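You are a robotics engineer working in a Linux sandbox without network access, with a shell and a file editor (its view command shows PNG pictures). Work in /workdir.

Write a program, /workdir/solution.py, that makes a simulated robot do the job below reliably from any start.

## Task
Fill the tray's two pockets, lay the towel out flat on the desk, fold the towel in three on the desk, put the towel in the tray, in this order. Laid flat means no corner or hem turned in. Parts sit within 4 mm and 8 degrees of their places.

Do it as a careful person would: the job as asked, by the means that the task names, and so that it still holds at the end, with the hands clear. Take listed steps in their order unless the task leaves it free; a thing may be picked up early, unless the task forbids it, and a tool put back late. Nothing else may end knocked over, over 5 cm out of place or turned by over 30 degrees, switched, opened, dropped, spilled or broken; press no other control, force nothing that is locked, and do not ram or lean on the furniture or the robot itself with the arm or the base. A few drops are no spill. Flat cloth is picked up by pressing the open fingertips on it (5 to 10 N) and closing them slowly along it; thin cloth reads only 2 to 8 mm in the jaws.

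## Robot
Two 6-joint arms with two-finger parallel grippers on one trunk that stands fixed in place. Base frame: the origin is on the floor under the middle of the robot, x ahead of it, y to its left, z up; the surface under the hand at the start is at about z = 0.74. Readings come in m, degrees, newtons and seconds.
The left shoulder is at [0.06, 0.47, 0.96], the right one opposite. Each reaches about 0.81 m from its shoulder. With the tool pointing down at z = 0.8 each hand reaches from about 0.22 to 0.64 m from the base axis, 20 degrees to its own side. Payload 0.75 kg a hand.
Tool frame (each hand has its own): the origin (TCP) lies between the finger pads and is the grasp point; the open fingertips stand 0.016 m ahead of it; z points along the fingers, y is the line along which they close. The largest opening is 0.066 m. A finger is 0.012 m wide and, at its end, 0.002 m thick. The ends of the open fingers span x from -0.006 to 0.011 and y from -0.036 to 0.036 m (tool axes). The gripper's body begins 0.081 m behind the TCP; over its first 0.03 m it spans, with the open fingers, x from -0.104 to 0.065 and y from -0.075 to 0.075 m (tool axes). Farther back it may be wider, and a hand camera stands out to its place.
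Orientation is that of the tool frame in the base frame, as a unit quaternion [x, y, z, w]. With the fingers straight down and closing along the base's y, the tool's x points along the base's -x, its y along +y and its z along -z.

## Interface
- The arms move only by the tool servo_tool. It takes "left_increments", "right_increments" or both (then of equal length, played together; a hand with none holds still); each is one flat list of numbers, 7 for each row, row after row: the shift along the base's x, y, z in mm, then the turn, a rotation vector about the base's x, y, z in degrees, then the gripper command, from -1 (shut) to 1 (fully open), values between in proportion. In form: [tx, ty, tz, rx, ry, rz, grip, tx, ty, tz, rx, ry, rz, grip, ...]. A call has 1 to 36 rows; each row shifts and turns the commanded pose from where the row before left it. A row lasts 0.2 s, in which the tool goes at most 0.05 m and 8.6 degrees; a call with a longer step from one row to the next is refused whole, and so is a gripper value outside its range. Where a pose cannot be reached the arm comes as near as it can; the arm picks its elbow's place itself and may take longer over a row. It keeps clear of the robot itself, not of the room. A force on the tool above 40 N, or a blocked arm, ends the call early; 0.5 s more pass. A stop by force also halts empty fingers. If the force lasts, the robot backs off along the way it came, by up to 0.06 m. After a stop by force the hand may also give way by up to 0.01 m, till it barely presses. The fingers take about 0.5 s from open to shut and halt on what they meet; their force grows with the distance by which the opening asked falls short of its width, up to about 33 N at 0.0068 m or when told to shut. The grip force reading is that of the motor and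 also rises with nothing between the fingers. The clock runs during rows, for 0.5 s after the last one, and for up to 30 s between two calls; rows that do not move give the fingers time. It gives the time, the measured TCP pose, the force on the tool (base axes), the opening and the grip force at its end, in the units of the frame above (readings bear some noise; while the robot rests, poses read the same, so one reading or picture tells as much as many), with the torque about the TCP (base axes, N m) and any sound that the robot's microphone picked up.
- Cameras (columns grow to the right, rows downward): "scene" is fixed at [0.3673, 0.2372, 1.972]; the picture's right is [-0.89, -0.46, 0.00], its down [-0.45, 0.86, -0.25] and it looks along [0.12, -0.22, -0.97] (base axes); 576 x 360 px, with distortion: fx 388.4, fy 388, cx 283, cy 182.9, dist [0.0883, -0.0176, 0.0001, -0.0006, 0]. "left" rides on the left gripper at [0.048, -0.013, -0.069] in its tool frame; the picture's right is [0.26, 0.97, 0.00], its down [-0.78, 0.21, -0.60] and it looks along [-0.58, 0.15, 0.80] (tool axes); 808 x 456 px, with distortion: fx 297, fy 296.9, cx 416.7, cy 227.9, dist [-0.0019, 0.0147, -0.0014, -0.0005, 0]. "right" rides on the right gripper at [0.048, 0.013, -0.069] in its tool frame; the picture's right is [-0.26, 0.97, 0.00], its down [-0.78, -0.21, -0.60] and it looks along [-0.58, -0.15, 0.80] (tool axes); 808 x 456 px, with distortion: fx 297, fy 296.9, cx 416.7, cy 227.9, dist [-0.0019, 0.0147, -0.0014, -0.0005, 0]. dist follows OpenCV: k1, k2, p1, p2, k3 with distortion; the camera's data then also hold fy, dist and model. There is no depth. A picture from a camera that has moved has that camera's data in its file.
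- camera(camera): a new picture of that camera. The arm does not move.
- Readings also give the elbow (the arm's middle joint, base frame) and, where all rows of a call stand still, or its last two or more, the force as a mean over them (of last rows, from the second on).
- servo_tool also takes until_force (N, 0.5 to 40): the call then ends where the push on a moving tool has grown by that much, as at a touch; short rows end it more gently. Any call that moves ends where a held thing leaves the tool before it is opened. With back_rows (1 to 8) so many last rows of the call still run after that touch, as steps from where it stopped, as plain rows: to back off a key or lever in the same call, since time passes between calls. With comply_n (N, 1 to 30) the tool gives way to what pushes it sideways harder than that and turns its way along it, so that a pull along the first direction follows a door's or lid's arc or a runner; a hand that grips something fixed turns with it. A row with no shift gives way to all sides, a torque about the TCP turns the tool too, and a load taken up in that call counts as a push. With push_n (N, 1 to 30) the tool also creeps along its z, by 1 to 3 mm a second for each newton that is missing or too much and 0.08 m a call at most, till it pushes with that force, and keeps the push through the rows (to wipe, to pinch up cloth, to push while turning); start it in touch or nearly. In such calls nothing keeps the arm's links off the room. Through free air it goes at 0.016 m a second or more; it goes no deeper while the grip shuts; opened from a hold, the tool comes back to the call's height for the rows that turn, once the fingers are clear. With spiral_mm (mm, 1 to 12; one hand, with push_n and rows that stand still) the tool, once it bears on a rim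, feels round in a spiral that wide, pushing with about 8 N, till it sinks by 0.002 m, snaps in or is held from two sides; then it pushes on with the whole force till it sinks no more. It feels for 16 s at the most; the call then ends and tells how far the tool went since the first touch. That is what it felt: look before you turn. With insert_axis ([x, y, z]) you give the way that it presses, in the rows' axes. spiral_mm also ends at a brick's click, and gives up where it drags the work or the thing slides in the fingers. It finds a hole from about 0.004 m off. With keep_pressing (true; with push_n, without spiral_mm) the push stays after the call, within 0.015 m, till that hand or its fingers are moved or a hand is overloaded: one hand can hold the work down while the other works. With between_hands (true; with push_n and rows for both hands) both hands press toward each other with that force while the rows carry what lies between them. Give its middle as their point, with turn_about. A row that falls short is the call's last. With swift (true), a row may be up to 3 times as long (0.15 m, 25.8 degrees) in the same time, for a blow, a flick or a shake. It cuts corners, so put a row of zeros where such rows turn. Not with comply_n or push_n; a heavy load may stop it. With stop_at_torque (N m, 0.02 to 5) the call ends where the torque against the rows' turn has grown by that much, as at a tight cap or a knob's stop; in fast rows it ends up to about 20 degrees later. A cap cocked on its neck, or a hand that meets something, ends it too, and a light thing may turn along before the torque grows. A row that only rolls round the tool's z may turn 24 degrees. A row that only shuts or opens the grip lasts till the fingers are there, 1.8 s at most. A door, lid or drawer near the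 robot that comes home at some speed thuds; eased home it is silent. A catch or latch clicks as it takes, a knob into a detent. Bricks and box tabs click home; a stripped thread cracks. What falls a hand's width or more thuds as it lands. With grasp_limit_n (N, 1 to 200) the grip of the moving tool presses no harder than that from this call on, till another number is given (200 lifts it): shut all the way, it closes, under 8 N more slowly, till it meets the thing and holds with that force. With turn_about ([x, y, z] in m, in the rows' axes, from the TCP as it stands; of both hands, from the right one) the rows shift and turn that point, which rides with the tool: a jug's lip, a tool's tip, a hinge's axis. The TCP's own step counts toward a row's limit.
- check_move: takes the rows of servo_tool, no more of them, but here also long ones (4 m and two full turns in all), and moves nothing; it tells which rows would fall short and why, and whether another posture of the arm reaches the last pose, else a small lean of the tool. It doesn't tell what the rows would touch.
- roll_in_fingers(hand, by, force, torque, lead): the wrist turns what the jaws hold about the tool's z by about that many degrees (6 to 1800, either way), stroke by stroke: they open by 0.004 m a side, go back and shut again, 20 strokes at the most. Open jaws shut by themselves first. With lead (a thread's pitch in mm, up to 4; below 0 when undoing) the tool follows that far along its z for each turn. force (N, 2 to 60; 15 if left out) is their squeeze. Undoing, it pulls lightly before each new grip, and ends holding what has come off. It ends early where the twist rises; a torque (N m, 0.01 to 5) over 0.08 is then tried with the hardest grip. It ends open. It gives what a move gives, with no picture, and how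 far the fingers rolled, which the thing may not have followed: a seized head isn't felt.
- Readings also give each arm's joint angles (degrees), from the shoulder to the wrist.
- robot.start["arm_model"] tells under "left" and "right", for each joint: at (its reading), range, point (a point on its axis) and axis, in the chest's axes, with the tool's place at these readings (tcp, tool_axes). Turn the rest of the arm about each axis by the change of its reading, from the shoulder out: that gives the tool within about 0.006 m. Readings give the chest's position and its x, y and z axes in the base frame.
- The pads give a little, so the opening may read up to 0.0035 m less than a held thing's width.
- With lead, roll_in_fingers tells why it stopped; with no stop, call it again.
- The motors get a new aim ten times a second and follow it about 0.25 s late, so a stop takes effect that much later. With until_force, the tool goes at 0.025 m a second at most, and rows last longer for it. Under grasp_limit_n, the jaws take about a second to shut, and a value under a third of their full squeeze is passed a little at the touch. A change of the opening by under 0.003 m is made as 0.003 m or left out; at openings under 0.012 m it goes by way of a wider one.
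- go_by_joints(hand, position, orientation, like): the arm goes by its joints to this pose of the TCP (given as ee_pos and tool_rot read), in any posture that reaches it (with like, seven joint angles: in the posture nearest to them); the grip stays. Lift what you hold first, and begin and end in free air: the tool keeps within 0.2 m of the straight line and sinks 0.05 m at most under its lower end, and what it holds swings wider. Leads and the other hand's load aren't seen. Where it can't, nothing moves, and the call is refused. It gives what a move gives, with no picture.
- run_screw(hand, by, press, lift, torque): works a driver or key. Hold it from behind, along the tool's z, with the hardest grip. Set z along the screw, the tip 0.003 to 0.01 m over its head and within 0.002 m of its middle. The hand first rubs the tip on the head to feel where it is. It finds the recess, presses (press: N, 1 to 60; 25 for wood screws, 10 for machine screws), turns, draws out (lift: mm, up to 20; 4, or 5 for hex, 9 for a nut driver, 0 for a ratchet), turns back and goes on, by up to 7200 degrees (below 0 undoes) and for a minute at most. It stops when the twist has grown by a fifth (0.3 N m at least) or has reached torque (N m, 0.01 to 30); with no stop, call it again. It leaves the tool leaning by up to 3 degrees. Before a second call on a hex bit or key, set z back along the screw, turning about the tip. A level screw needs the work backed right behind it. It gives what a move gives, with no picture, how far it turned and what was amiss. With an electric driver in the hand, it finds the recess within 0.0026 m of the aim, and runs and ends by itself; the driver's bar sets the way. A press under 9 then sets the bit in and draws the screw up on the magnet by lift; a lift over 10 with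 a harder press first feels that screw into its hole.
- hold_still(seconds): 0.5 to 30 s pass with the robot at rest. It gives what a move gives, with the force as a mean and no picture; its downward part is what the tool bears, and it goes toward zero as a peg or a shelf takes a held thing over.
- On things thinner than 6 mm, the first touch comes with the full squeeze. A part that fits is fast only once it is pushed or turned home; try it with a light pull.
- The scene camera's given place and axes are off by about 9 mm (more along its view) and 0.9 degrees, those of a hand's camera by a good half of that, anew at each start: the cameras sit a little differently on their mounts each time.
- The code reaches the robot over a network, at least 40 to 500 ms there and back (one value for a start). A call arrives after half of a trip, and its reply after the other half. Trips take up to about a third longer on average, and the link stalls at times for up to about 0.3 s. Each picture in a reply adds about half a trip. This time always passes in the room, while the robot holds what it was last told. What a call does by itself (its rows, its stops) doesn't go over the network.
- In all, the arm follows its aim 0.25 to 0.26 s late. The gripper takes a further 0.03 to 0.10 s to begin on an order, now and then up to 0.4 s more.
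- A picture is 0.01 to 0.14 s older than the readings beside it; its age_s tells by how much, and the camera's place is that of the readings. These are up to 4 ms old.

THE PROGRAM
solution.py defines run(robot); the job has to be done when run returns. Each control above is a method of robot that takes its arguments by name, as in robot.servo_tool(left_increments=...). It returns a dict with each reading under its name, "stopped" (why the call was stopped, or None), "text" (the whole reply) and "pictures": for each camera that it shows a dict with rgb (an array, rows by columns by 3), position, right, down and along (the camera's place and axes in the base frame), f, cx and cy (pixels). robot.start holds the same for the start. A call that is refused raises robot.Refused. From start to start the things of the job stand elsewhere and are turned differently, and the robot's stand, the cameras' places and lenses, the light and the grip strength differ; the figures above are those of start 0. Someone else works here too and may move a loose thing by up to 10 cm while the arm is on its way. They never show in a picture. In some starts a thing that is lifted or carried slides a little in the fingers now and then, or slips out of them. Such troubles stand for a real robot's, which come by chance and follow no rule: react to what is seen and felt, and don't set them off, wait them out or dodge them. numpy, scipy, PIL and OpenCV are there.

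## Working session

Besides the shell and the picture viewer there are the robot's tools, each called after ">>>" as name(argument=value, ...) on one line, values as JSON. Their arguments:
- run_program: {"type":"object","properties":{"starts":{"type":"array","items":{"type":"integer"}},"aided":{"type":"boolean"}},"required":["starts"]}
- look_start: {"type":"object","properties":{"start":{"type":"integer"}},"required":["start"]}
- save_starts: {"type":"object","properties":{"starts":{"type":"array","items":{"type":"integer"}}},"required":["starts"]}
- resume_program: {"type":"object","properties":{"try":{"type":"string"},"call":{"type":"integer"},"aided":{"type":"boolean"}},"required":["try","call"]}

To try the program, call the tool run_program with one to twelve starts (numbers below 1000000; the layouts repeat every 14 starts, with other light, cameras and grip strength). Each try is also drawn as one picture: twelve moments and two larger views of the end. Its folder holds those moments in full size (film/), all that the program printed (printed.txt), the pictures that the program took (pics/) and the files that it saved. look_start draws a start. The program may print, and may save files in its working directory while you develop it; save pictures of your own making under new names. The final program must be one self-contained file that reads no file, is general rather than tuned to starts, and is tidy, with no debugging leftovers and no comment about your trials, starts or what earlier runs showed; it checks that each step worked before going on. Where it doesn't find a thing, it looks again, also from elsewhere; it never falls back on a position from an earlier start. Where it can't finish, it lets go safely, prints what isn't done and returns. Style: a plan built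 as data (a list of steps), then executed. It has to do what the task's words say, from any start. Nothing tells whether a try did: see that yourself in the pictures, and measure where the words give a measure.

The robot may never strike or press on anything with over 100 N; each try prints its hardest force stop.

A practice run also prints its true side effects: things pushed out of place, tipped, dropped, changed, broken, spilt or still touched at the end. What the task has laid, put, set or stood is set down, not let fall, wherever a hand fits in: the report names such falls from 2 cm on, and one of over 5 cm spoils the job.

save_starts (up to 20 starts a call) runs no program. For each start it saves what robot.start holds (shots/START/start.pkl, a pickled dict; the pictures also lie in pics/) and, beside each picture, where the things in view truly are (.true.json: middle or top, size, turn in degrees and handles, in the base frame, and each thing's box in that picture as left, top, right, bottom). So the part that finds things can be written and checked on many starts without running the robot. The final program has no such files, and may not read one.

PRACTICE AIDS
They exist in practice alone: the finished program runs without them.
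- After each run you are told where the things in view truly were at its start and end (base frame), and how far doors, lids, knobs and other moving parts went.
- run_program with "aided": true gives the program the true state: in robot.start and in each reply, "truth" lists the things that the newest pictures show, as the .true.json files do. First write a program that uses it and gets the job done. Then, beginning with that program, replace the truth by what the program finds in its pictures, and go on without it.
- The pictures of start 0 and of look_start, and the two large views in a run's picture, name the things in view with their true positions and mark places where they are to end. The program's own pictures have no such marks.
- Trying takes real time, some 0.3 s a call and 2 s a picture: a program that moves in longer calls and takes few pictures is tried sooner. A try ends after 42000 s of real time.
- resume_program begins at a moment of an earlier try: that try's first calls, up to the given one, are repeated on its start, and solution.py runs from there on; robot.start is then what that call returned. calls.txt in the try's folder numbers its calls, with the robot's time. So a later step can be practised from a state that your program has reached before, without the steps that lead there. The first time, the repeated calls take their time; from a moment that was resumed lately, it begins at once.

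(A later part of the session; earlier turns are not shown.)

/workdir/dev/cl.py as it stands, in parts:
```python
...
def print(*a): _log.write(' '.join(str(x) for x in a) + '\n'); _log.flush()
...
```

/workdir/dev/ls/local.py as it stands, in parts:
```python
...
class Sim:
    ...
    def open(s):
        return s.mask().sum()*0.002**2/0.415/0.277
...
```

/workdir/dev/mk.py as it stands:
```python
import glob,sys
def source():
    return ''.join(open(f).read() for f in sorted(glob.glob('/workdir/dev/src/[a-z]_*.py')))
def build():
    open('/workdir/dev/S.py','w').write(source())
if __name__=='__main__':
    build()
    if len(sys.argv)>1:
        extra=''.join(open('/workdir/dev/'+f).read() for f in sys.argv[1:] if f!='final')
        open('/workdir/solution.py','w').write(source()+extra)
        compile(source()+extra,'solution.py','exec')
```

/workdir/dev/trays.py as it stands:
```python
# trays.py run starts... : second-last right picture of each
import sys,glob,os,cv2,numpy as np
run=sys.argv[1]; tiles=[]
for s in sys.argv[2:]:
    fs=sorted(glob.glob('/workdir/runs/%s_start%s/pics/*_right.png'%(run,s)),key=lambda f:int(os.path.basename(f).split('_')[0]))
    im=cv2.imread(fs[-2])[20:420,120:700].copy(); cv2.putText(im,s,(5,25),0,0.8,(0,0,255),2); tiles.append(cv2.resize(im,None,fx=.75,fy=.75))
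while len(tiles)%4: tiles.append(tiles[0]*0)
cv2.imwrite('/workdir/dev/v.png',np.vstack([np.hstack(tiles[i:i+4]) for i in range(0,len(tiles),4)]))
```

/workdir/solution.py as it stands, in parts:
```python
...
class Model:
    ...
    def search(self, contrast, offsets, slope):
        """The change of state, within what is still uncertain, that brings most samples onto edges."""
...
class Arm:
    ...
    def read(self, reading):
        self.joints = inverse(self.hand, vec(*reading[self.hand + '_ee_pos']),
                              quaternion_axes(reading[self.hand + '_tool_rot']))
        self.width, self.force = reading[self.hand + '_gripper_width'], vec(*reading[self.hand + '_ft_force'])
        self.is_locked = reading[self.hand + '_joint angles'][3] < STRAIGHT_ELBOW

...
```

>>> run_program(starts=[173,171,183,184,186,187,188,189,190,191,192,193], aided=true)

```text
start 173: the program ran to its end; ended at 172 s after 118 calls; force stops 0; side effects: none; picture: runs/033_start173/film.png
truly, at the start (base frame, m): bath salts jar middle [0.365, 0.287, 0.773], turned -162.0 degrees; wrapped soap middle [0.285, 0.41, 0.765], turned 167.0 degrees; towel middle [0.555, 0.273, 0.758], its own corners [[0.51, 0.347, 0.743], [0.471, 0.211, 0.743], [0.709, 0.23, 0.743], [0.507, 0.385, 0.756]], 32% lying open; desk top [0.499, 0.01, 0.74], turned -90.0 degrees; tray top [0.478, -0.335, 0.745], turned -90.0 degrees; gift tray middle [0.445, -0.335, 0.757], turned -90.0 degrees
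truly, at the end (base frame, m): bath salts jar middle [0.284, -0.287, 0.778], turned 122.0 degrees; wrapped soap middle [0.283, -0.374, 0.77], turned 90.0 degrees; towel middle [0.555, 0.273, 0.758], its own corners [[0.51, 0.347, 0.743], [0.471, 0.211, 0.743], [0.709, 0.23, 0.743], [0.507, 0.385, 0.756]], 32% lying open; desk top [0.499, 0.01, 0.74], turned -90.0 degrees; tray top [0.478, -0.336, 0.745], turned -90.0 degrees; gift tray middle [0.445, -0.336, 0.757], turned -90.0 degrees

start 171: the program ran to its end; ended at 428 s after 228 calls; force stops 0; side effects: none; picture: runs/033_start171/film.png
truly, at the start (base frame, m): bath salts jar middle [0.403, 0.402, 0.773], turned -59.0 degrees; wrapped soap middle [0.3, 0.389, 0.765], turned -1.0 degrees; towel middle [0.549, 0.274, 0.759], its own corners [[0.556, 0.348, 0.743], [0.448, 0.266, 0.743], [0.645, 0.129, 0.743], [0.597, 0.386, 0.757]], 33% lying open; desk top [0.499, 0.01, 0.74], turned -90.0 degrees; tray top [0.478, -0.335, 0.745], turned -90.0 degrees; gift tray middle [0.445, -0.335, 0.757], turned -90.0 degrees
truly, at the end (base frame, m): bath salts jar middle [0.286, -0.288, 0.778], turned -92.0 degrees; wrapped soap middle [0.286, -0.374, 0.77], turned -90.0 degrees; towel middle [0.549, 0.274, 0.759], its own corners [[0.556, 0.348, 0.743], [0.448, 0.266, 0.743], [0.645, 0.129, 0.743], [0.597, 0.386, 0.757]], 33% lying open; desk top [0.499, 0.01, 0.74], turned -90.0 degrees; tray top [0.479, -0.336, 0.745], turned -90.0 degrees; gift tray middle [0.446, -0.336, 0.757], turned -90.0 degrees

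start 183: the program ran to its end; ended at 228 s after 134 calls; force stops 0; side effects: none; picture: runs/033_start183/film.png
truly, at the start (base frame, m): bath salts jar middle [0.286, 0.283, 0.773], turned -143.0 degrees; wrapped soap middle [0.425, 0.446, 0.765], turned 98.0 degrees; towel middle [0.536, 0.324, 0.759], its own corners [[0.538, 0.388, 0.743], [0.437, 0.311, 0.743], [0.636, 0.197, 0.743], [0.548, 0.436, 0.765]], 30% lying open; desk top [0.499, 0.01, 0.74], turned -90.0 degrees; tray top [0.478, -0.335, 0.745], turned -90.0 degrees; gift tray middle [0.445, -0.335, 0.757], turned -90.0 degrees
truly, at the end (base frame, m): bath salts jar middle [0.286, -0.284, 0.778], turned -160.0 degrees; wrapped soap middle [0.283, -0.368, 0.77], turned 90.0 degrees; towel middle [0.536, 0.324, 0.759], its own corners [[0.538, 0.388, 0.743], [0.437, 0.311, 0.743], [0.636, 0.197, 0.743], [0.548, 0.436, 0.765]], 30% lying open; desk top [0.499, 0.01, 0.74], turned -90.0 degrees; tray top [0.478, -0.333, 0.745], turned -90.0 degrees; gift tray middle [0.445, -0.332, 0.757], turned -90.0 degrees

start 184: the program ran to its end; ended at 179 s after 107 calls; force stops 0; side effects: none; picture: runs/033_start184/film.png
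truly, at the start (base frame, m): bath salts jar middle [0.344, 0.301, 0.773], turned 113.0 degrees; wrapped soap middle [0.343, 0.421, 0.765], turned -51.0 degrees; towel middle [0.55, 0.368, 0.759], its own corners [[0.528, 0.442, 0.743], [0.452, 0.323, 0.743], [0.695, 0.3, 0.743], [0.498, 0.439, 0.76]], 31% lying open; desk top [0.499, 0.01, 0.74], turned -90.0 degrees; tray top [0.478, -0.335, 0.745], turned -90.0 degrees; gift tray middle [0.445, -0.335, 0.757], turned -90.0 degrees
truly, at the end (base frame, m): bath salts jar middle [0.285, -0.287, 0.778], turned 74.0 degrees; wrapped soap middle [0.285, -0.373, 0.77], turned -90.0 degrees; towel middle [0.55, 0.368, 0.759], its own corners [[0.528, 0.442, 0.743], [0.452, 0.323, 0.743], [0.695, 0.3, 0.743], [0.498, 0.439, 0.76]], 31% lying open; desk top [0.499, 0.01, 0.74], turned -90.0 degrees; tray top [0.478, -0.335, 0.745], turned -90.0 degrees; gift tray middle [0.445, -0.335, 0.757], turned -90.0 degrees

start 186: the program ran to its end; ended at 242 s after 154 calls; force stops 0; side effects: none; picture: runs/033_start186/film.png
truly, at the start (base frame, m): bath salts jar middle [0.334, 0.278, 0.773], turned 91.0 degrees; wrapped soap middle [0.284, 0.439, 0.765], turned 98.0 degrees; towel middle [0.552, 0.306, 0.76], its own corners [[0.52, 0.36, 0.743], [0.475, 0.242, 0.743], [0.687, 0.297, 0.743], [0.484, 0.371, 0.745]], 27% lying open; desk top [0.499, 0.01, 0.74], turned -90.0 degrees; tray top [0.478, -0.335, 0.745], turned -90.0 degrees; gift tray middle [0.445, -0.335, 0.757], turned -90.0 degrees
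truly, at the end (base frame, m): bath salts jar middle [0.283, -0.286, 0.778], turned -144.0 degrees; wrapped soap middle [0.283, -0.373, 0.77], turned 90.0 degrees; towel middle [0.552, 0.306, 0.76], its own corners [[0.52, 0.36, 0.743], [0.475, 0.242, 0.743], [0.687, 0.297, 0.743], [0.484, 0.371, 0.745]], 27% lying open; desk top [0.499, 0.01, 0.74], turned -90.0 degrees; tray top [0.478, -0.335, 0.745], turned -90.0 degrees; gift tray middle [0.445, -0.335, 0.757], turned -90.0 degrees

start 187: the program ran to its end; ended at 210 s after 109 calls; force stops 0; side effects: none; picture: runs/033_start187/film.png
truly, at the start (base frame, m): bath salts jar middle [0.365, 0.287, 0.773], turned -162.0 degrees; wrapped soap middle [0.285, 0.41, 0.765], turned 167.0 degrees; towel middle [0.555, 0.273, 0.758], its own corners [[0.51, 0.347, 0.743], [0.471, 0.211, 0.743], [0.709, 0.23, 0.743], [0.507, 0.385, 0.756]], 32% lying open; desk top [0.499, 0.01, 0.74], turned -90.0 degrees; tray top [0.478, -0.335, 0.745], turned -90.0 degrees; gift tray middle [0.445, -0.335, 0.757], turned -90.0 degrees
truly, at the end (base frame, m): bath salts jar middle [0.284, -0.287, 0.778], turned 118.0 degrees; wrapped soap middle [0.283, -0.373, 0.77], turned 90.0 degrees; towel middle [0.555, 0.273, 0.758], its own corners [[0.51, 0.347, 0.743], [0.471, 0.211, 0.743], [0.709, 0.23, 0.743], [0.507, 0.385, 0.756]], 32% lying open; desk top [0.499, 0.01, 0.74], turned -90.0 degrees; tray top [0.478, -0.335, 0.745], turned -90.0 degrees; gift tray middle [0.445, -0.335, 0.757], turned -90.0 degrees

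start 188: the program ran to its end; ended at 225 s after 130 calls; force stops 0; side effects: none; picture: runs/033_start188/film.png
truly, at the start (base frame, m): bath salts jar middle [0.374, 0.338, 0.773], turned -149.0 degrees; wrapped soap middle [0.351, 0.402, 0.765], turned 5.0 degrees; towel middle [0.549, 0.338, 0.759], its own corners [[0.559, 0.406, 0.743], [0.448, 0.333, 0.743], [0.635, 0.191, 0.743], [0.592, 0.44, 0.753]], 32% lying open; desk top [0.499, 0.01, 0.74], turned -90.0 degrees; tray top [0.478, -0.335, 0.745], turned -90.0 degrees; gift tray middle [0.445, -0.335, 0.757], turned -90.0 degrees
truly, at the end (base frame, m): bath salts jar middle [0.285, -0.287, 0.778], turned -162.0 degrees; wrapped soap middle [0.285, -0.374, 0.77], turned -90.0 degrees; towel middle [0.549, 0.338, 0.759], its own corners [[0.559, 0.406, 0.743], [0.448, 0.333, 0.743], [0.635, 0.191, 0.743], [0.592, 0.44, 0.753]], 32% lying open; desk top [0.499, 0.01, 0.74], turned -90.0 degrees; tray top [0.478, -0.335, 0.745], turned -90.0 degrees; gift tray middle [0.445, -0.335, 0.757], turned -90.0 degrees

start 189: the program ran to its end; ended at 161 s after 108 calls; force stops 0; side effects: none; picture: runs/033_start189/film.png
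truly, at the start (base frame, m): bath salts jar middle [0.226, 0.287, 0.773], turned -133.0 degrees; wrapped soap middle [0.308, 0.324, 0.765], turned -34.0 degrees; towel middle [0.487, 0.306, 0.76], its own corners [[0.51, 0.372, 0.743], [0.387, 0.317, 0.743], [0.574, 0.177, 0.743], [0.484, 0.396, 0.76]], 29% lying open; desk top [0.449, 0.01, 0.74], turned -90.0 degrees; tray top [0.428, -0.335, 0.745], turned -90.0 degrees; gift tray middle [0.395, -0.335, 0.757], turned -90.0 degrees
truly, at the end (base frame, m): bath salts jar middle [0.235, -0.285, 0.778], turned -168.0 degrees; wrapped soap middle [0.234, -0.373, 0.77], turned -90.0 degrees; towel middle [0.487, 0.306, 0.76], its own corners [[0.51, 0.372, 0.743], [0.387, 0.317, 0.743], [0.574, 0.177, 0.743], [0.484, 0.396, 0.76]], 29% lying open; desk top [0.449, 0.01, 0.74], turned -90.0 degrees; tray top [0.428, -0.335, 0.745], turned -90.0 degrees; gift tray middle [0.395, -0.335, 0.757], turned -90.0 degrees

start 190: the program ran to its end; ended at 352 s after 175 calls; force stops 0; side effects: none; picture: runs/033_start190/film.png
truly, at the start (base frame, m): bath salts jar middle [0.268, 0.32, 0.773], turned 138.0 degrees; wrapped soap middle [0.344, 0.433, 0.765], turned 58.0 degrees; towel middle [0.458, 0.356, 0.758], its own corners [[0.379, 0.374, 0.743], [0.361, 0.32, 0.744], [0.596, 0.259, 0.743], [0.465, 0.484, 0.743]], 33% lying open; desk top [0.449, 0.01, 0.74], turned -90.0 degrees; tray top [0.428, -0.335, 0.745], turned -90.0 degrees; gift tray middle [0.395, -0.335, 0.757], turned -90.0 degrees
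truly, at the end (base frame, m): bath salts jar middle [0.233, -0.287, 0.778], turned -58.0 degrees; wrapped soap middle [0.233, -0.372, 0.77], turned -90.0 degrees; towel middle [0.458, 0.356, 0.758], its own corners [[0.379, 0.374, 0.743], [0.361, 0.32, 0.744], [0.596, 0.259, 0.743], [0.465, 0.484, 0.743]], 33% lying open; desk top [0.449, 0.01, 0.74], turned -90.0 degrees; tray top [0.428, -0.335, 0.745], turned -90.0 degrees; gift tray middle [0.395, -0.335, 0.757], turned -90.0 degrees

start 191: the program ran to its end; ended at 199 s after 114 calls; force stops 0; side effects: none; picture: runs/033_start191/film.png
truly, at the start (base frame, m): bath salts jar middle [0.301, 0.316, 0.773], turned -104.0 degrees; wrapped soap middle [0.394, 0.422, 0.765], turned 32.0 degrees; towel middle [0.533, 0.283, 0.76], its own corners [[0.529, 0.35, 0.743], [0.438, 0.253, 0.743], [0.641, 0.15, 0.743], [0.583, 0.395, 0.754]], 30% lying open; desk top [0.499, 0.01, 0.74], turned -90.0 degrees; tray top [0.478, -0.335, 0.745], turned -90.0 degrees; gift tray middle [0.445, -0.335, 0.757], turned -90.0 degrees
truly, at the end (base frame, m): bath salts jar middle [0.285, -0.287, 0.778], turned -133.0 degrees; wrapped soap middle [0.285, -0.375, 0.77], turned -90.0 degrees; towel middle [0.533, 0.283, 0.76], its own corners [[0.529, 0.35, 0.743], [0.438, 0.253, 0.743], [0.641, 0.15, 0.743], [0.583, 0.395, 0.754]], 30% lying open; desk top [0.499, 0.01, 0.74], turned -90.0 degrees; tray top [0.478, -0.336, 0.745], turned -90.0 degrees; gift tray middle [0.445, -0.336, 0.757], turned -90.0 degrees

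start 192: the program ran to its end; ended at 181 s after 116 calls; force stops 0; side effects: none; picture: runs/033_start192/film.png
truly, at the start (base frame, m): bath salts jar middle [0.319, 0.304, 0.773], turned -172.0 degrees; wrapped soap middle [0.308, 0.41, 0.765], turned 52.0 degrees; towel middle [0.553, 0.315, 0.76], its own corners [[0.515, 0.391, 0.743], [0.467, 0.261, 0.743], [0.699, 0.277, 0.744], [0.489, 0.382, 0.757]], 29% lying open; desk top [0.499, 0.01, 0.74], turned -90.0 degrees; tray top [0.478, -0.335, 0.745], turned -90.0 degrees; gift tray middle [0.445, -0.335, 0.757], turned -90.0 degrees
truly, at the end (base frame, m): bath salts jar middle [0.283, -0.286, 0.778], turned 89.0 degrees; wrapped soap middle [0.284, -0.372, 0.77], turned -90.0 degrees; towel middle [0.553, 0.315, 0.76], its own corners [[0.515, 0.391, 0.743], [0.467, 0.261, 0.743], [0.699, 0.277, 0.744], [0.489, 0.382, 0.757]], 29% lying open; desk top [0.499, 0.01, 0.74], turned -90.0 degrees; tray top [0.478, -0.335, 0.745], turned -90.0 degrees; gift tray middle [0.445, -0.335, 0.757], turned -90.0 degrees

start 193: the program ran to its end; ended at 207 s after 128 calls; force stops 0; side effects: none; picture: runs/033_start193/film.png
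truly, at the start (base frame, m): bath salts jar middle [0.365, 0.293, 0.773], turned -128.0 degrees; wrapped soap middle [0.313, 0.433, 0.765], turned -126.0 degrees; towel middle [0.551, 0.338, 0.759], its own corners [[0.571, 0.421, 0.743], [0.452, 0.333, 0.743], [0.64, 0.188, 0.743], [0.602, 0.444, 0.758]], 34% lying open; desk top [0.499, 0.01, 0.74], turned -90.0 degrees; tray top [0.478, -0.335, 0.745], turned -90.0 degrees; gift tray middle [0.445, -0.335, 0.757], turned -90.0 degrees
truly, at the end (base frame, m): bath salts jar middle [0.284, -0.286, 0.778], turned 145.0 degrees; wrapped soap middle [0.283, -0.373, 0.77], turned 90.0 degrees; towel middle [0.551, 0.338, 0.759], its own corners [[0.571, 0.421, 0.743], [0.452, 0.333, 0.743], [0.64, 0.188, 0.743], [0.602, 0.444, 0.758]], 34% lying open; desk top [0.499, 0.01, 0.74], turned -90.0 degrees; tray top [0.478, -0.335, 0.745], turned -90.0 degrees; gift tray middle [0.445, -0.335, 0.757], turned -90.0 degrees
```

```bash
cd /workdir; for s in 173 171 183 184 186 187 188 189 190 191 192 193; do echo == $s; grep "SLIP \|Could\|> rake\|Not done\|Trace\|Error\|STOPPED\|pick  right .* 42" runs/033_start$s/log.txt | cut -c1-150; done; cp -r dev/src dev/src_033; python3 dev/mk.py final; wc solution.py; awk 'length>130' solution.py | wc -l; python3 -m pyflakes solution.py 2>&1 | head; ls dev/*.py | tr '\n' ' ' | cut -c1-1500
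```

```text
== 173
  37.5 #27    FORCED SLIP left ['bring', 'hand_over', 'set_down'] [0.309 0.035 0.802]
  41.3 #28 Could not bring the first of jar and soap to the right hand: the held thing left the tool (forced).
 131.1 #88  FORCED SLIP right ['insert'] [ 0.312 -0.372  0.831]
 132.8 #89 Could not fill the second pocket: the held thing left the tool (forced).
== 171
  71.8 #42  FORCED SLIP right ['insert'] [ 0.333 -0.219  0.832]
  73.2 #43 Could not fill the first pocket: the held thing left the tool (forced).
 167.0 #100  FORCED SLIP right ['insert'] [ 0.291 -0.296  0.835]
 169.0 #101 Could not fill the second pocket: the held thing left the tool (forced).
 196.8 #112 Could not bring the second of jar and soap to the right hand: the jar is not the way up that it seemed.
 204.7 #116 Could not fill the second pocket: the jar is not the way up that it seemed.
 233.9 #128 Could not bring the second of jar and soap to the right hand: the jar does not stay in one place.
 241.5 #132 Could not fill the second pocket: the jar is not the way up that it seemed.
 257.4 #138 Could not bring the second of jar and soap to the right hand: the jar is not the way up that it seemed.
 265.1 #142 Could not fill the second pocket: the jar is not the way up that it seemed.
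 295.8 #154 Could not bring the second of jar and soap to the right hand: the jar does not stay in one place.
 340.8 #173   > pick  right jar 42.000
 378.7 #194 Could not fill the second pocket: the fingers do not get down beside the jar.
== 183
 122.9 #73    FORCED SLIP left ['bring', 'hand_over', 'set_down'] [0.371 0.338 0.794]
 125.4 #74 Could not bring the second of jar and soap to the right hand: the held thing left the tool (forced).
 194.2 #112 Could not fill the second pocket: the soap does not sit in its pocket.
== 184
 101.7 #62    FORCED SLIP left ['bring', 'hand_over', 'set_down'] [0.324 0.203 0.793]
 104.9 #63 Could not bring the second of jar and soap to the right hand: the held thing left the tool (forced).
== 186
  69.8 #43  FORCED SLIP right ['insert'] [ 0.341 -0.279  0.843]
  72.0 #44 Could not fill the first pocket: the held thing left the tool (forced).
 108.0 #63   > pick  right jar 42.000
 189.8 #123    FORCED SLIP left ['bring', 'hand_over', 'set_down'] [ 0.298 -0.004  0.795]
 195.6 #124 Could not bring the second of jar and soap to the right hand: the held thing left the tool (forced).
== 187
  50.8 #27    FORCED SLIP left ['bring', 'hand_over', 'set_down'] [0.354 0.224 0.803]
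  53.0 #28 Could not bring the first of jar and soap to the right hand: the held thing left the tool (forced).
== 188
  74.0 #41  FORCED SLIP right ['insert'] [ 0.325 -0.15   0.803]
  76.9 #42 Could not fill the first pocket: the held thing left the tool (forced).
 179.1 #102  FORCED SLIP right ['insert'] [ 0.321 -0.365  0.831]
 181.2 #103 Could not fill the second pocket: the held thing left the tool (forced).
== 189
  58.1 #37  FORCED SLIP right ['insert'] [ 0.299 -0.025  0.803]
  59.8 #38 Could not fill the first pocket: the held thing left the tool (forced).
== 190
  82.9 #45  FORCED SLIP right ['insert'] [ 0.284 -0.299  0.843]
  85.4 #46 Could not fill the first pocket: the held thing left the tool (forced).
  93.3 #52  > rake  jar [-0.013 -1.   ] 0
 163.1 #75   > pick  right jar 42.000
 262.6 #129    FORCED SLIP left ['bring', 'hand_over', 'set_down'] [0.33  0.447 0.794]
 264.5 #130 Could not bring the second of jar and soap to the right hand: the held thing left the tool (forced).
== 191
  76.0 #42  FORCED SLIP right ['insert'] [ 0.333 -0.182  0.828]
  78.0 #43 Could not fill the first pocket: the held thing left the tool (forced).
== 192
  40.3 #27    FORCED SLIP left ['bring', 'hand_over', 'set_down'] [0.315 0.236 0.803]
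  42.3 #28 Could not bring the first of jar and soap to the right hand: the held thing left the tool (forced).
== 193
  46.0 #29    FORCED SLIP left ['bring', 'hand_over', 'set_down'] [0.341 0.169 0.803]
  49.1 #30 Could not bring the first of jar and soap to the right hand: the held thing left the tool (forced).
 158.8 #95  FORCED SLIP right ['insert'] [ 0.334 -0.183  0.82 ]
 160.6 #96 Could not fill the second pocket: the held thing left the tool (forced).
  2201  12682 104876 solution.py
0
python3.13: No module named pyflakes
dev/S.py dev/cc.py dev/cl.py dev/dbg.py dev/ds.py dev/e1.py dev/e2.py dev/e3.py dev/e4.py dev/e5.py dev/e6.py dev/e7.py dev/ed19.py dev/ed19b.py dev/final_022.py dev/first.py dev/fit.py dev/fit3.py dev/fit4.py dev/fitv.py dev/fr.py dev/gm.py dev/hl.py dev/lg.py dev/lib0.py dev/lv.py dev/mk.py dev/mock.py dev/mock2.py dev/mock3.py dev/mont.py dev/om.py dev/om2.py dev/ov.py dev/pairs.py dev/pc.py dev/pm.py dev/reach2.py dev/reach3.py dev/resumed.py dev/rp.py dev/runmock.py dev/sm.py dev/stages.py dev/sub.py dev/t1.py dev/t100.py dev/t101.py dev/t102.py dev/t103.py dev/t104.py dev/t105.py dev/t106.py dev/t107.py dev/t108.py dev/t2.py dev/t20.py dev/t21.py dev/t22.py dev/t23.py dev/t24.py dev/t25.py dev/t26.py dev/t27.py dev/t28.py dev/t29.py dev/t3.py dev/t30.py dev/t31.py dev/t32.py dev/t4.py dev/t40.py dev/t41.py dev/t42.py dev/t5.py dev/t50.py dev/t51.py dev/t52.py dev/t53.py dev/t54.py dev/t55.py dev/t6.py dev/t7.py dev/t8.py dev/t80.py dev/t81.py dev/t82.py dev/t90.py dev/t91.py dev/t92.py dev/t93.py dev/t94.py dev/t95.py dev/t96.py dev/t97.py dev/t98.py dev/t99.py dev/trays.py dev/x1.py dev/x2.py dev/x3.py dev/x4.py dev/x5.py dev/x6.py dev/x7.py dev/x8.py dev/x_unlock.py 
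```

```bash
cd /workdir && sed -n '/#90 /,$p' runs/033_start183/log.txt | grep -v "^ \[" | sed 's/P(\[[^)]*) = (P([^)]*), right)//' | cut -c1-200 | tail -28; cat > dev/unused.py <<'E'
import ast,re,collections
src=open('/workdir/solution.py').read(); tree=ast.parse(src)
loads=collections.Counter()
for n in ast.walk(tree):
    if isinstance(n,ast.Name) and isinstance(n.ctx,ast.Load): loads[n.id]+=1
    if isinstance(n,ast.Attribute) and isinstance(n.ctx,ast.Load): loads[n.attr]+=1
for n in ast.walk(tree):
    if isinstance(n,(ast.FunctionDef,ast.ClassDef)) and not loads[n.name] and not n.name.startswith('__') and n.name!='run': print('unused def',n.name)
    if isinstance(n,ast.Attribute) and isinstance(n.ctx,ast.Store) and not loads[n.attr]: print('unused attr',n.attr)
    if isinstance(n,(ast.Import,ast.ImportFrom)):
        for a in n.names:
            if not loads[a.asname or a.name]: print('unused import',a.name)
    if isinstance(n,ast.FunctionDef):
        used={m.id for m in ast.walk(n) if isinstance(m,ast.Name) and isinstance(m.ctx,ast.Load)}
        for m in ast.walk(n):
            if isinstance(m,ast.Name) and isinstance(m.ctx,ast.Store) and m.id not in used and m.id[0]!='_': print('unused local',n.name,m.id)
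        for a in n.args.args:
            if a.arg not in used and a.arg[0]!='_' and a.arg!='self': print('unused arg',n.name,a.arg)
for n in tree.body:
    if isinstance(n,ast.Assign):
        for m in ast.walk(n):
            if isinstance(m,ast.Name) and isinstance(m.ctx,ast.Store) and not loads[m.id]: print('unused const',m.id)
print('longest line',max(map(len,src.splitlines())), 'comments', [l.strip()[:60] for l in src.splitlines() if re.search(r'start\b.*\d|trial|run \d|debug',l) and '#' in l])
E
python3 dev/unused.py
```

```text
 155.9 #90 > insert  1
 160.6 #91  > pick  right soap
 164.4 #93   < sight  soap right = P([300.8  -0.7 765. ] tilt 0.0 yaw 63.0 sup 0.97) TRUE [306.  -4. 765.] tilt 0 yaw 63.0 [0.4s]
 169.3 #96   settle 2 [0.2 0.8 1.2] [-0.1 -0.2 -0. ]
 173.0 #98  < pick = P([ 4.3  0.  18.2] tilt 0.1 yaw -180.0 sup 0.00)  
 176.4 #100  < regard_grip  soap  room P([ 335.1 -163.5  767.2] tilt 1.2 yaw 90.5 sup 0.00) est off [ 57.2 206.2] TRUE [ 340. -167.  766.] tilt 0 yaw 91.0 [0.1s]
 181.4 #103  < regard_grip  soap  room P([ 336.  -366.1  822.8] tilt 0.7 yaw 89.8 sup 0.00) est off [58.1  3.7] TRUE [ 342. -370.  822.] tilt 1 yaw 90.0 pocket off [58.  3.] [0.1s]
 181.4 #103  < refit_tray  right (soap, P([ 336.  -366.1  822.8] tilt 0.7 yaw 89.8 sup 0.00)) = True tray [ 0.44  -0.327 -0.237] desk [[ 0.195 -0.481]
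 185.1 #106  < regard_grip  soap  room P([ 278.2 -364.6  795.6] tilt 0.1 yaw 89.8 sup 0.00) est off [-0.2 -0.3] TRUE [ 284. -368.  795.] tilt 0 yaw 90.0 pocket off [-0.  5.] [0.1s]
 186.9 #107  settle 1 [-0.  -0.3 -0.1] [ 0.1 -0.  -0.1]
 194.2 #112  < sight  soap right = P([ 277.3 -361.3  781.5] tilt 13.0 yaw 89.6 sup 0.96) TRUE [ 284. -362.  781.] tilt 21 yaw 88.0 pocket off [-1.  9.] [0.5s]
 194.2 #112 Could not fill the second pocket: the soap does not sit in its pocket.
 194.2 #112 > free_hands 
 197.8 #114 > bring  1
 197.8 #114 > insert  1
 197.8 #114  > pick  right soap
 199.4 #116   < sight  soap right = P([ 277.  -360.6  782.1] tilt 13.9 yaw 89.5 sup 0.96) TRUE [ 284. -362.  781.] tilt 21 yaw 88.0 pocket off [-1.  9.] [0.5s]
 202.1 #117   settle 0 [-0.7 -0.2  0.3] [0.4 0.2 0.2]
 205.3 #119  < pick = P([-2.5  0.  24.6] tilt 13.5 yaw 180.0 sup 0.00)  
 206.9 #121  < regard_grip  soap  room P([ 277.2 -359.6  814.2] tilt 20.1 yaw 89.6 sup 0.00) est off [-1.2  4.6] TRUE [ 283. -363.  814.] tilt 21 yaw 90.0 pocket off [-1.  8.] [0.2s]
 209.1 #123  < regard_grip  soap  room P([ 336.8 -363.9  816.1] tilt 0.2 yaw 89.7 sup 0.00) est off [58.4  0.6] TRUE [ 343. -368.  814.] tilt 0 yaw 90.0 pocket off [59.  3.] [0.1s]
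 209.1 #123  < refit_tray  right (soap, P([ 336.8 -363.9  816.1] tilt 0.2 yaw 89.7 sup 0.00)) = True tray [ 0.44  -0.329 -0.709] desk [[ 0.195 -0.481]
 212.7 #126  < regard_grip  soap  room P([ 277.9 -363.5  796.4] tilt 0.8 yaw 89.2 sup 0.00) est off [-0.4  1.3] TRUE [ 283. -367.  795.] tilt 1 yaw 89.0 pocket off [-1.  4.] [0.1s]
 215.7 #128  settle 2 [ 0.3 -0.5 -0.2] [ 0.  -0.1 -0.1]
 222.9 #133  < sight  soap right = P([ 277.2 -365.1  771. ] tilt 2.2 yaw 89.3 sup 0.99) TRUE [ 283. -368.  770.] tilt 0 yaw 90.0 pocket off [-1.  2.] [0.4s]
 227.6 #134 Done.
longest line 129 comments []
```

```bash
cd /workdir && wc -l solution.py && python3 dev/unused.py; python3 -c "import ast;ast.parse(open('solution.py').read());print('ok')"; grep -n "truth\|open(\|pickle" solution.py | head; ls runs | tail -3
```

```text
2201 solution.py
longest line 129 comments []
ok
033_start191
033_start192
033_start193
```

>>> run_program(starts=[196,209,203,204,208,199,197,198,201,205,206,207])

```text
start 196: the program ran to its end; ended at 420 s after 233 calls; force stops 0; side effects: none; picture: runs/034_start196/film.png
truly, at the start (base frame, m): bath salts jar middle [0.303, 0.163, 0.773], turned 178.0 degrees; wrapped soap middle [0.385, 0.344, 0.765], turned -104.0 degrees; towel middle [0.63, 0.278, 0.761], its own corners [[0.619, 0.344, 0.743], [0.543, 0.234, 0.743], [0.751, 0.171, 0.743], [0.646, 0.396, 0.76]], 29% lying open; desk top [0.549, -0.04, 0.74], turned -90.0 degrees; tray top [0.528, -0.385, 0.745], turned -90.0 degrees
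truly, at the end (base frame, m): bath salts jar middle [0.335, -0.336, 0.778], turned 158.0 degrees; wrapped soap middle [0.334, -0.423, 0.77], turned -90.0 degrees; towel middle [0.534, -0.381, 0.755], its own corners [[0.664, -0.333, 0.755], [0.394, -0.328, 0.758], [0.4, -0.452, 0.767], [0.653, -0.46, 0.769]], 36% lying open; desk top [0.549, -0.04, 0.74], turned -90.0 degrees; tray top [0.528, -0.385, 0.745], turned -90.0 degrees; gift tray middle [0.495, -0.385, 0.757], turned -90.0 degrees
Could not take a corner of the towel: the towel hangs too short for that.
Done.

start 209: the program ran to its end; ended at 622 s after 304 calls; force stops 0; side effects: none; picture: runs/034_start209/film.png
truly, at the start (base frame, m): bath salts jar middle [0.398, 0.288, 0.773], turned 6.0 degrees; wrapped soap middle [0.343, 0.398, 0.765], turned 31.0 degrees; towel middle [0.648, 0.273, 0.759], its own corners [[0.644, 0.341, 0.743], [0.547, 0.255, 0.743], [0.753, 0.139, 0.743], [0.678, 0.385, 0.743]], 33% lying open; desk top [0.549, -0.04, 0.74], turned -90.0 degrees; tray top [0.528, -0.385, 0.745], turned -90.0 degrees
truly, at the end (base frame, m): bath salts jar middle [0.334, -0.337, 0.778], turned -10.0 degrees; wrapped soap middle [0.333, -0.422, 0.77], turned -90.0 degrees; towel middle [0.539, -0.376, 0.754], its own corners [[0.395, -0.447, 0.764], [0.668, -0.452, 0.768], [0.681, -0.334, 0.754], [0.406, -0.309, 0.758]], 36% lying open; desk top [0.549, -0.04, 0.74], turned -90.0 degrees; tray top [0.528, -0.385, 0.745], turned -90.0 degrees; gift tray middle [0.495, -0.385, 0.757], turned -90.0 degrees
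Could not take a corner of the towel: the towel hangs too short for that.
Could not take a corner of the towel: the towel hangs too short for that.
Could not take a corner of the towel: the towel hangs too short for that.
Could not take a corner of the towel: the towel hangs too short for that.
Done.

start 203: the program ran to its end; ended at 1020 s after 515 calls; force stops 0; side effects: none; picture: runs/034_start203/film.png
truly, at the start (base frame, m): bath salts jar middle [0.226, 0.287, 0.773], turned -133.0 degrees; wrapped soap middle [0.308, 0.324, 0.765], turned -34.0 degrees; towel middle [0.487, 0.305, 0.76], its own corners [[0.51, 0.372, 0.743], [0.387, 0.316, 0.743], [0.574, 0.177, 0.743], [0.484, 0.396, 0.76]], 29% lying open; desk top [0.449, 0.01, 0.74], turned -90.0 degrees; tray top [0.428, -0.335, 0.745], turned -90.0 degrees; gift tray middle [0.395, -0.335, 0.757], turned -90.0 degrees
truly, at the end (base frame, m): bath salts jar middle [0.234, -0.288, 0.778], turned 157.0 degrees; wrapped soap middle [0.235, -0.372, 0.77], turned -90.0 degrees; towel middle [0.447, -0.326, 0.755], its own corners [[0.574, -0.411, 0.766], [0.299, -0.385, 0.774], [0.314, -0.26, 0.754], [0.585, -0.281, 0.768]], 37% lying open; desk top [0.449, 0.01, 0.74], turned -90.0 degrees; tray top [0.428, -0.335, 0.745], turned -90.0 degrees; gift tray middle [0.395, -0.335, 0.757], turned -90.0 degrees
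Could not lay the towel into the tray: the towel does not lie neatly within the tray.
Could not see that the towel is folded in three: the folds are askew.
Could not take a corner of the towel: the towel hangs too short for that.
Could not take a corner of the towel: the towel hangs too short for that.
Could not take a corner of the towel: the towel hangs too short for that.
Could not take a corner of the towel: the towel hangs too short for that.
Could not take a corner of the towel: the towel hangs too short for that.
Could not take a corner of the towel: the towel hangs too short for that.
Could not take a corner of the towel: the towel hangs too short for that.
Could not take a corner of the towel: the towel hangs too short for that.
Done.

start 204: the program ran to its end; ended at 434 s after 256 calls; force stops 0; side effects: none; picture: runs/034_start204/film.png
truly, at the start (base frame, m): bath salts jar middle [0.268, 0.32, 0.773], turned 138.0 degrees; wrapped soap middle [0.344, 0.433, 0.765], turned 58.0 degrees; towel middle [0.458, 0.356, 0.758], its own corners [[0.379, 0.374, 0.743], [0.361, 0.32, 0.744], [0.596, 0.259, 0.743], [0.465, 0.484, 0.743]], 33% lying open; desk top [0.449, 0.01, 0.74], turned -90.0 degrees; tray top [0.428, -0.335, 0.745], turned -90.0 degrees; gift tray middle [0.395, -0.335, 0.757], turned -90.0 degrees
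truly, at the end (base frame, m): bath salts jar middle [0.233, -0.286, 0.778], turned 104.0 degrees; wrapped soap middle [0.233, -0.373, 0.77], turned -90.0 degrees; towel middle [0.428, -0.326, 0.755], its own corners [[0.56, -0.273, 0.757], [0.296, -0.269, 0.755], [0.279, -0.397, 0.748], [0.555, -0.403, 0.759]], 36% lying open; desk top [0.449, 0.01, 0.74], turned -90.0 degrees; tray top [0.428, -0.335, 0.745], turned -90.0 degrees; gift tray middle [0.395, -0.335, 0.757], turned -90.0 degrees
Done.

start 208: the program ran to its end; ended at 495 s after 261 calls; force stops 0; side effects: none; picture: runs/034_start208/film.png
truly, at the start (base frame, m): bath salts jar middle [0.39, 0.45, 0.773], turned 153.0 degrees; wrapped soap middle [0.309, 0.41, 0.765], turned 48.0 degrees; towel middle [0.478, 0.272, 0.758], its own corners [[0.472, 0.342, 0.743], [0.384, 0.241, 0.743], [0.595, 0.148, 0.743], [0.504, 0.384, 0.76]], 32% lying open; desk top [0.499, 0.01, 0.74], turned -90.0 degrees; tray top [0.478, -0.335, 0.745], turned -90.0 degrees; gift tray middle [0.445, -0.335, 0.757], turned -90.0 degrees
truly, at the end (base frame, m): bath salts jar middle [0.285, -0.286, 0.778], turned 86.0 degrees; wrapped soap middle [0.283, -0.372, 0.77], turned -90.0 degrees; towel middle [0.482, -0.324, 0.754], its own corners [[0.344, -0.404, 0.755], [0.615, -0.406, 0.766], [0.619, -0.287, 0.754], [0.351, -0.271, 0.757]], 38% lying open; desk top [0.499, 0.01, 0.74], turned -90.0 degrees; tray top [0.478, -0.335, 0.745], turned -90.0 degrees; gift tray middle [0.445, -0.335, 0.757], turned -90.0 degrees
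Could not lay the towel flat: the towel offers no hold where one is needed.
Done.

start 199: the program ran to its end; ended at 407 s after 228 calls; force stops 0; side effects: none; picture: runs/034_start199/film.png
truly, at the start (base frame, m): bath salts jar middle [0.403, 0.402, 0.773], turned -59.0 degrees; wrapped soap middle [0.3, 0.389, 0.765], turned -1.0 degrees; towel middle [0.549, 0.274, 0.759], its own corners [[0.556, 0.348, 0.743], [0.448, 0.266, 0.743], [0.645, 0.129, 0.743], [0.597, 0.386, 0.757]], 33% lying open; desk top [0.499, 0.01, 0.74], turned -90.0 degrees; tray top [0.478, -0.335, 0.745], turned -90.0 degrees; gift tray middle [0.445, -0.335, 0.757], turned -90.0 degrees
truly, at the end (base frame, m): bath salts jar middle [0.285, -0.287, 0.778], turned -119.0 degrees; wrapped soap middle [0.284, -0.373, 0.77], turned -90.0 degrees; towel middle [0.485, -0.334, 0.754], its own corners [[0.626, -0.286, 0.755], [0.353, -0.27, 0.758], [0.332, -0.402, 0.751], [0.607, -0.416, 0.748]], 37% lying open; desk top [0.499, 0.01, 0.74], turned -90.0 degrees; tray top [0.478, -0.335, 0.745], turned -90.0 degrees; gift tray middle [0.445, -0.335, 0.757], turned -90.0 degrees
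Done.

start 197: the program ran to its end; ended at 372 s after 201 calls; force stops 0; side effects: none; picture: runs/034_start197/film.png
truly, at the start (base frame, m): bath salts jar middle [0.286, 0.282, 0.773], turned -143.0 degrees; wrapped soap middle [0.426, 0.446, 0.765], turned 98.0 degrees; towel middle [0.536, 0.324, 0.759], its own corners [[0.538, 0.388, 0.743], [0.437, 0.311, 0.743], [0.636, 0.196, 0.743], [0.548, 0.436, 0.765]], 30% lying open; desk top [0.499, 0.01, 0.74], turned -90.0 degrees; tray top [0.478, -0.335, 0.745], turned -90.0 degrees; gift tray middle [0.445, -0.335, 0.757], turned -90.0 degrees
truly, at the end (base frame, m): bath salts jar middle [0.285, -0.287, 0.778], turned -173.0 degrees; wrapped soap middle [0.285, -0.373, 0.77], turned 90.0 degrees; towel middle [0.485, -0.329, 0.754], its own corners [[0.61, -0.278, 0.757], [0.349, -0.28, 0.756], [0.341, -0.4, 0.761], [0.613, -0.401, 0.766]], 37% lying open; desk top [0.499, 0.01, 0.74], turned -90.0 degrees; tray top [0.478, -0.335, 0.745], turned -90.0 degrees; gift tray middle [0.445, -0.335, 0.757], turned -90.0 degrees
Done.

start 198: the program ran to its end; ended at 669 s after 350 calls; force stops 0; side effects: none; picture: runs/034_start198/film.png
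truly, at the start (base frame, m): bath salts jar middle [0.344, 0.301, 0.773], turned 113.0 degrees; wrapped soap middle [0.343, 0.421, 0.765], turned -51.0 degrees; towel middle [0.55, 0.367, 0.759], its own corners [[0.528, 0.442, 0.743], [0.452, 0.323, 0.743], [0.695, 0.299, 0.743], [0.498, 0.439, 0.76]], 31% lying open; desk top [0.499, 0.01, 0.74], turned -90.0 degrees; tray top [0.478, -0.335, 0.745], turned -90.0 degrees; gift tray middle [0.445, -0.335, 0.757], turned -90.0 degrees
truly, at the end (base frame, m): bath salts jar middle [0.285, -0.287, 0.778], turned 73.0 degrees; wrapped soap middle [0.285, -0.374, 0.77], turned -90.0 degrees; towel middle [0.481, -0.331, 0.755], its own corners [[0.608, -0.275, 0.756], [0.348, -0.274, 0.758], [0.347, -0.411, 0.75], [0.617, -0.393, 0.774]], 36% lying open; desk top [0.499, 0.01, 0.74], turned -90.0 degrees; tray top [0.478, -0.335, 0.745], turned -90.0 degrees; gift tray middle [0.445, -0.335, 0.757], turned -90.0 degrees
Could not lay the towel into the tray: the towel does not lie neatly within the tray.
Could not see that the towel is folded in three: the folds are askew.
Done.

start 201: the program ran to its end; ended at 391 s after 199 calls; force stops 0; side effects: none; picture: runs/034_start201/film.png
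truly, at the start (base frame, m): bath salts jar middle [0.365, 0.287, 0.773], turned -162.0 degrees; wrapped soap middle [0.285, 0.41, 0.765], turned 167.0 degrees; towel middle [0.555, 0.273, 0.758], its own corners [[0.51, 0.347, 0.743], [0.471, 0.211, 0.743], [0.709, 0.23, 0.743], [0.507, 0.385, 0.756]], 32% lying open; desk top [0.499, 0.01, 0.74], turned -90.0 degrees; tray top [0.478, -0.335, 0.745], turned -90.0 degrees; gift tray middle [0.445, -0.335, 0.757], turned -90.0 degrees
truly, at the end (base frame, m): bath salts jar middle [0.285, -0.288, 0.778], turned -177.0 degrees; wrapped soap middle [0.284, -0.373, 0.77], turned 90.0 degrees; towel middle [0.5, -0.333, 0.754], its own corners [[0.635, -0.278, 0.766], [0.365, -0.28, 0.757], [0.354, -0.409, 0.751], [0.627, -0.41, 0.754]], 37% lying open; desk top [0.499, 0.01, 0.74], turned -90.0 degrees; tray top [0.478, -0.335, 0.745], turned -90.0 degrees; gift tray middle [0.445, -0.335, 0.757], turned -90.0 degrees
Done.

start 205: the program ran to its end; ended at 746 s after 383 calls; force stops 0; side effects: none; picture: runs/034_start205/film.png
truly, at the start (base frame, m): bath salts jar middle [0.301, 0.316, 0.773], turned -104.0 degrees; wrapped soap middle [0.394, 0.422, 0.765], turned 32.0 degrees; towel middle [0.533, 0.283, 0.76], its own corners [[0.529, 0.35, 0.743], [0.438, 0.253, 0.743], [0.641, 0.15, 0.743], [0.583, 0.395, 0.754]], 30% lying open; desk top [0.499, 0.01, 0.74], turned -90.0 degrees; tray top [0.478, -0.335, 0.745], turned -90.0 degrees; gift tray middle [0.445, -0.335, 0.757], turned -90.0 degrees
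truly, at the end (base frame, m): bath salts jar middle [0.284, -0.287, 0.778], turned -164.0 degrees; wrapped soap middle [0.283, -0.374, 0.77], turned -90.0 degrees; towel middle [0.481, -0.332, 0.755], its own corners [[0.609, -0.267, 0.756], [0.346, -0.288, 0.754], [0.342, -0.42, 0.748], [0.614, -0.401, 0.756]], 39% lying open; desk top [0.499, 0.01, 0.74], turned -90.0 degrees; tray top [0.478, -0.335, 0.745], turned -90.0 degrees; gift tray middle [0.445, -0.335, 0.757], turned -90.0 degrees
Could not lay the towel flat: the towel does not lie flat.
Could not lay the towel flat: the towel offers no hold where one is needed.
Could not lay the towel flat: the towel does not lie flat.
Could not take a corner of the towel: the towel hangs too short for that.
Done.

start 206: the program ran to its end; ended at 382 s after 214 calls; force stops 0; side effects: none; picture: runs/034_start206/film.png
truly, at the start (base frame, m): bath salts jar middle [0.319, 0.304, 0.773], turned -172.0 degrees; wrapped soap middle [0.308, 0.41, 0.765], turned 52.0 degrees; towel middle [0.553, 0.315, 0.76], its own corners [[0.515, 0.391, 0.743], [0.467, 0.261, 0.743], [0.699, 0.277, 0.744], [0.489, 0.382, 0.757]], 29% lying open; desk top [0.499, 0.01, 0.74], turned -90.0 degrees; tray top [0.478, -0.335, 0.745], turned -90.0 degrees; gift tray middle [0.445, -0.335, 0.757], turned -90.0 degrees
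truly, at the end (base frame, m): bath salts jar middle [0.283, -0.286, 0.778], turned 158.0 degrees; wrapped soap middle [0.283, -0.374, 0.77], turned -90.0 degrees; towel middle [0.484, -0.339, 0.755], its own corners [[0.625, -0.292, 0.756], [0.356, -0.271, 0.754], [0.332, -0.397, 0.768], [0.606, -0.412, 0.775]], 36% lying open; desk top [0.499, 0.01, 0.74], turned -90.0 degrees; tray top [0.478, -0.335, 0.745], turned -90.0 degrees; gift tray middle [0.445, -0.335, 0.757], turned -90.0 degrees
Done.

start 207: the program ran to its end; ended at 361 s after 207 calls; force stops 0; side effects: none; picture: runs/034_start207/film.png
truly, at the start (base frame, m): bath salts jar middle [0.365, 0.293, 0.773], turned -128.0 degrees; wrapped soap middle [0.313, 0.433, 0.765], turned -126.0 degrees; towel middle [0.551, 0.338, 0.759], its own corners [[0.571, 0.421, 0.743], [0.452, 0.333, 0.743], [0.64, 0.188, 0.743], [0.602, 0.444, 0.758]], 34% lying open; desk top [0.499, 0.01, 0.74], turned -90.0 degrees; tray top [0.478, -0.335, 0.745], turned -90.0 degrees; gift tray middle [0.445, -0.335, 0.757], turned -90.0 degrees
truly, at the end (base frame, m): bath salts jar middle [0.283, -0.287, 0.778], turned -169.0 degrees; wrapped soap middle [0.283, -0.373, 0.77], turned 90.0 degrees; towel middle [0.481, -0.335, 0.754], its own corners [[0.623, -0.285, 0.755], [0.35, -0.272, 0.755], [0.331, -0.406, 0.753], [0.604, -0.415, 0.761]], 37% lying open; desk top [0.499, 0.01, 0.74], turned -90.0 degrees; tray top [0.478, -0.335, 0.745], turned -90.0 degrees; gift tray middle [0.445, -0.335, 0.757], turned -90.0 degrees
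Done.
```

```bash
cd /workdir && python3 dev/stages.py 034 196 209 203 204 208 199 && cp dev/v.png dev/v1.png && python3 dev/stages.py 034 197 198 201 205 206 207 && cp dev/v.png dev/v2.png && python3 dev/trays.py 034 196 209 203 204 208 199 197 198 201 205 206 207 && cp dev/v.png dev/v3.png
```

```text
(no output)
```

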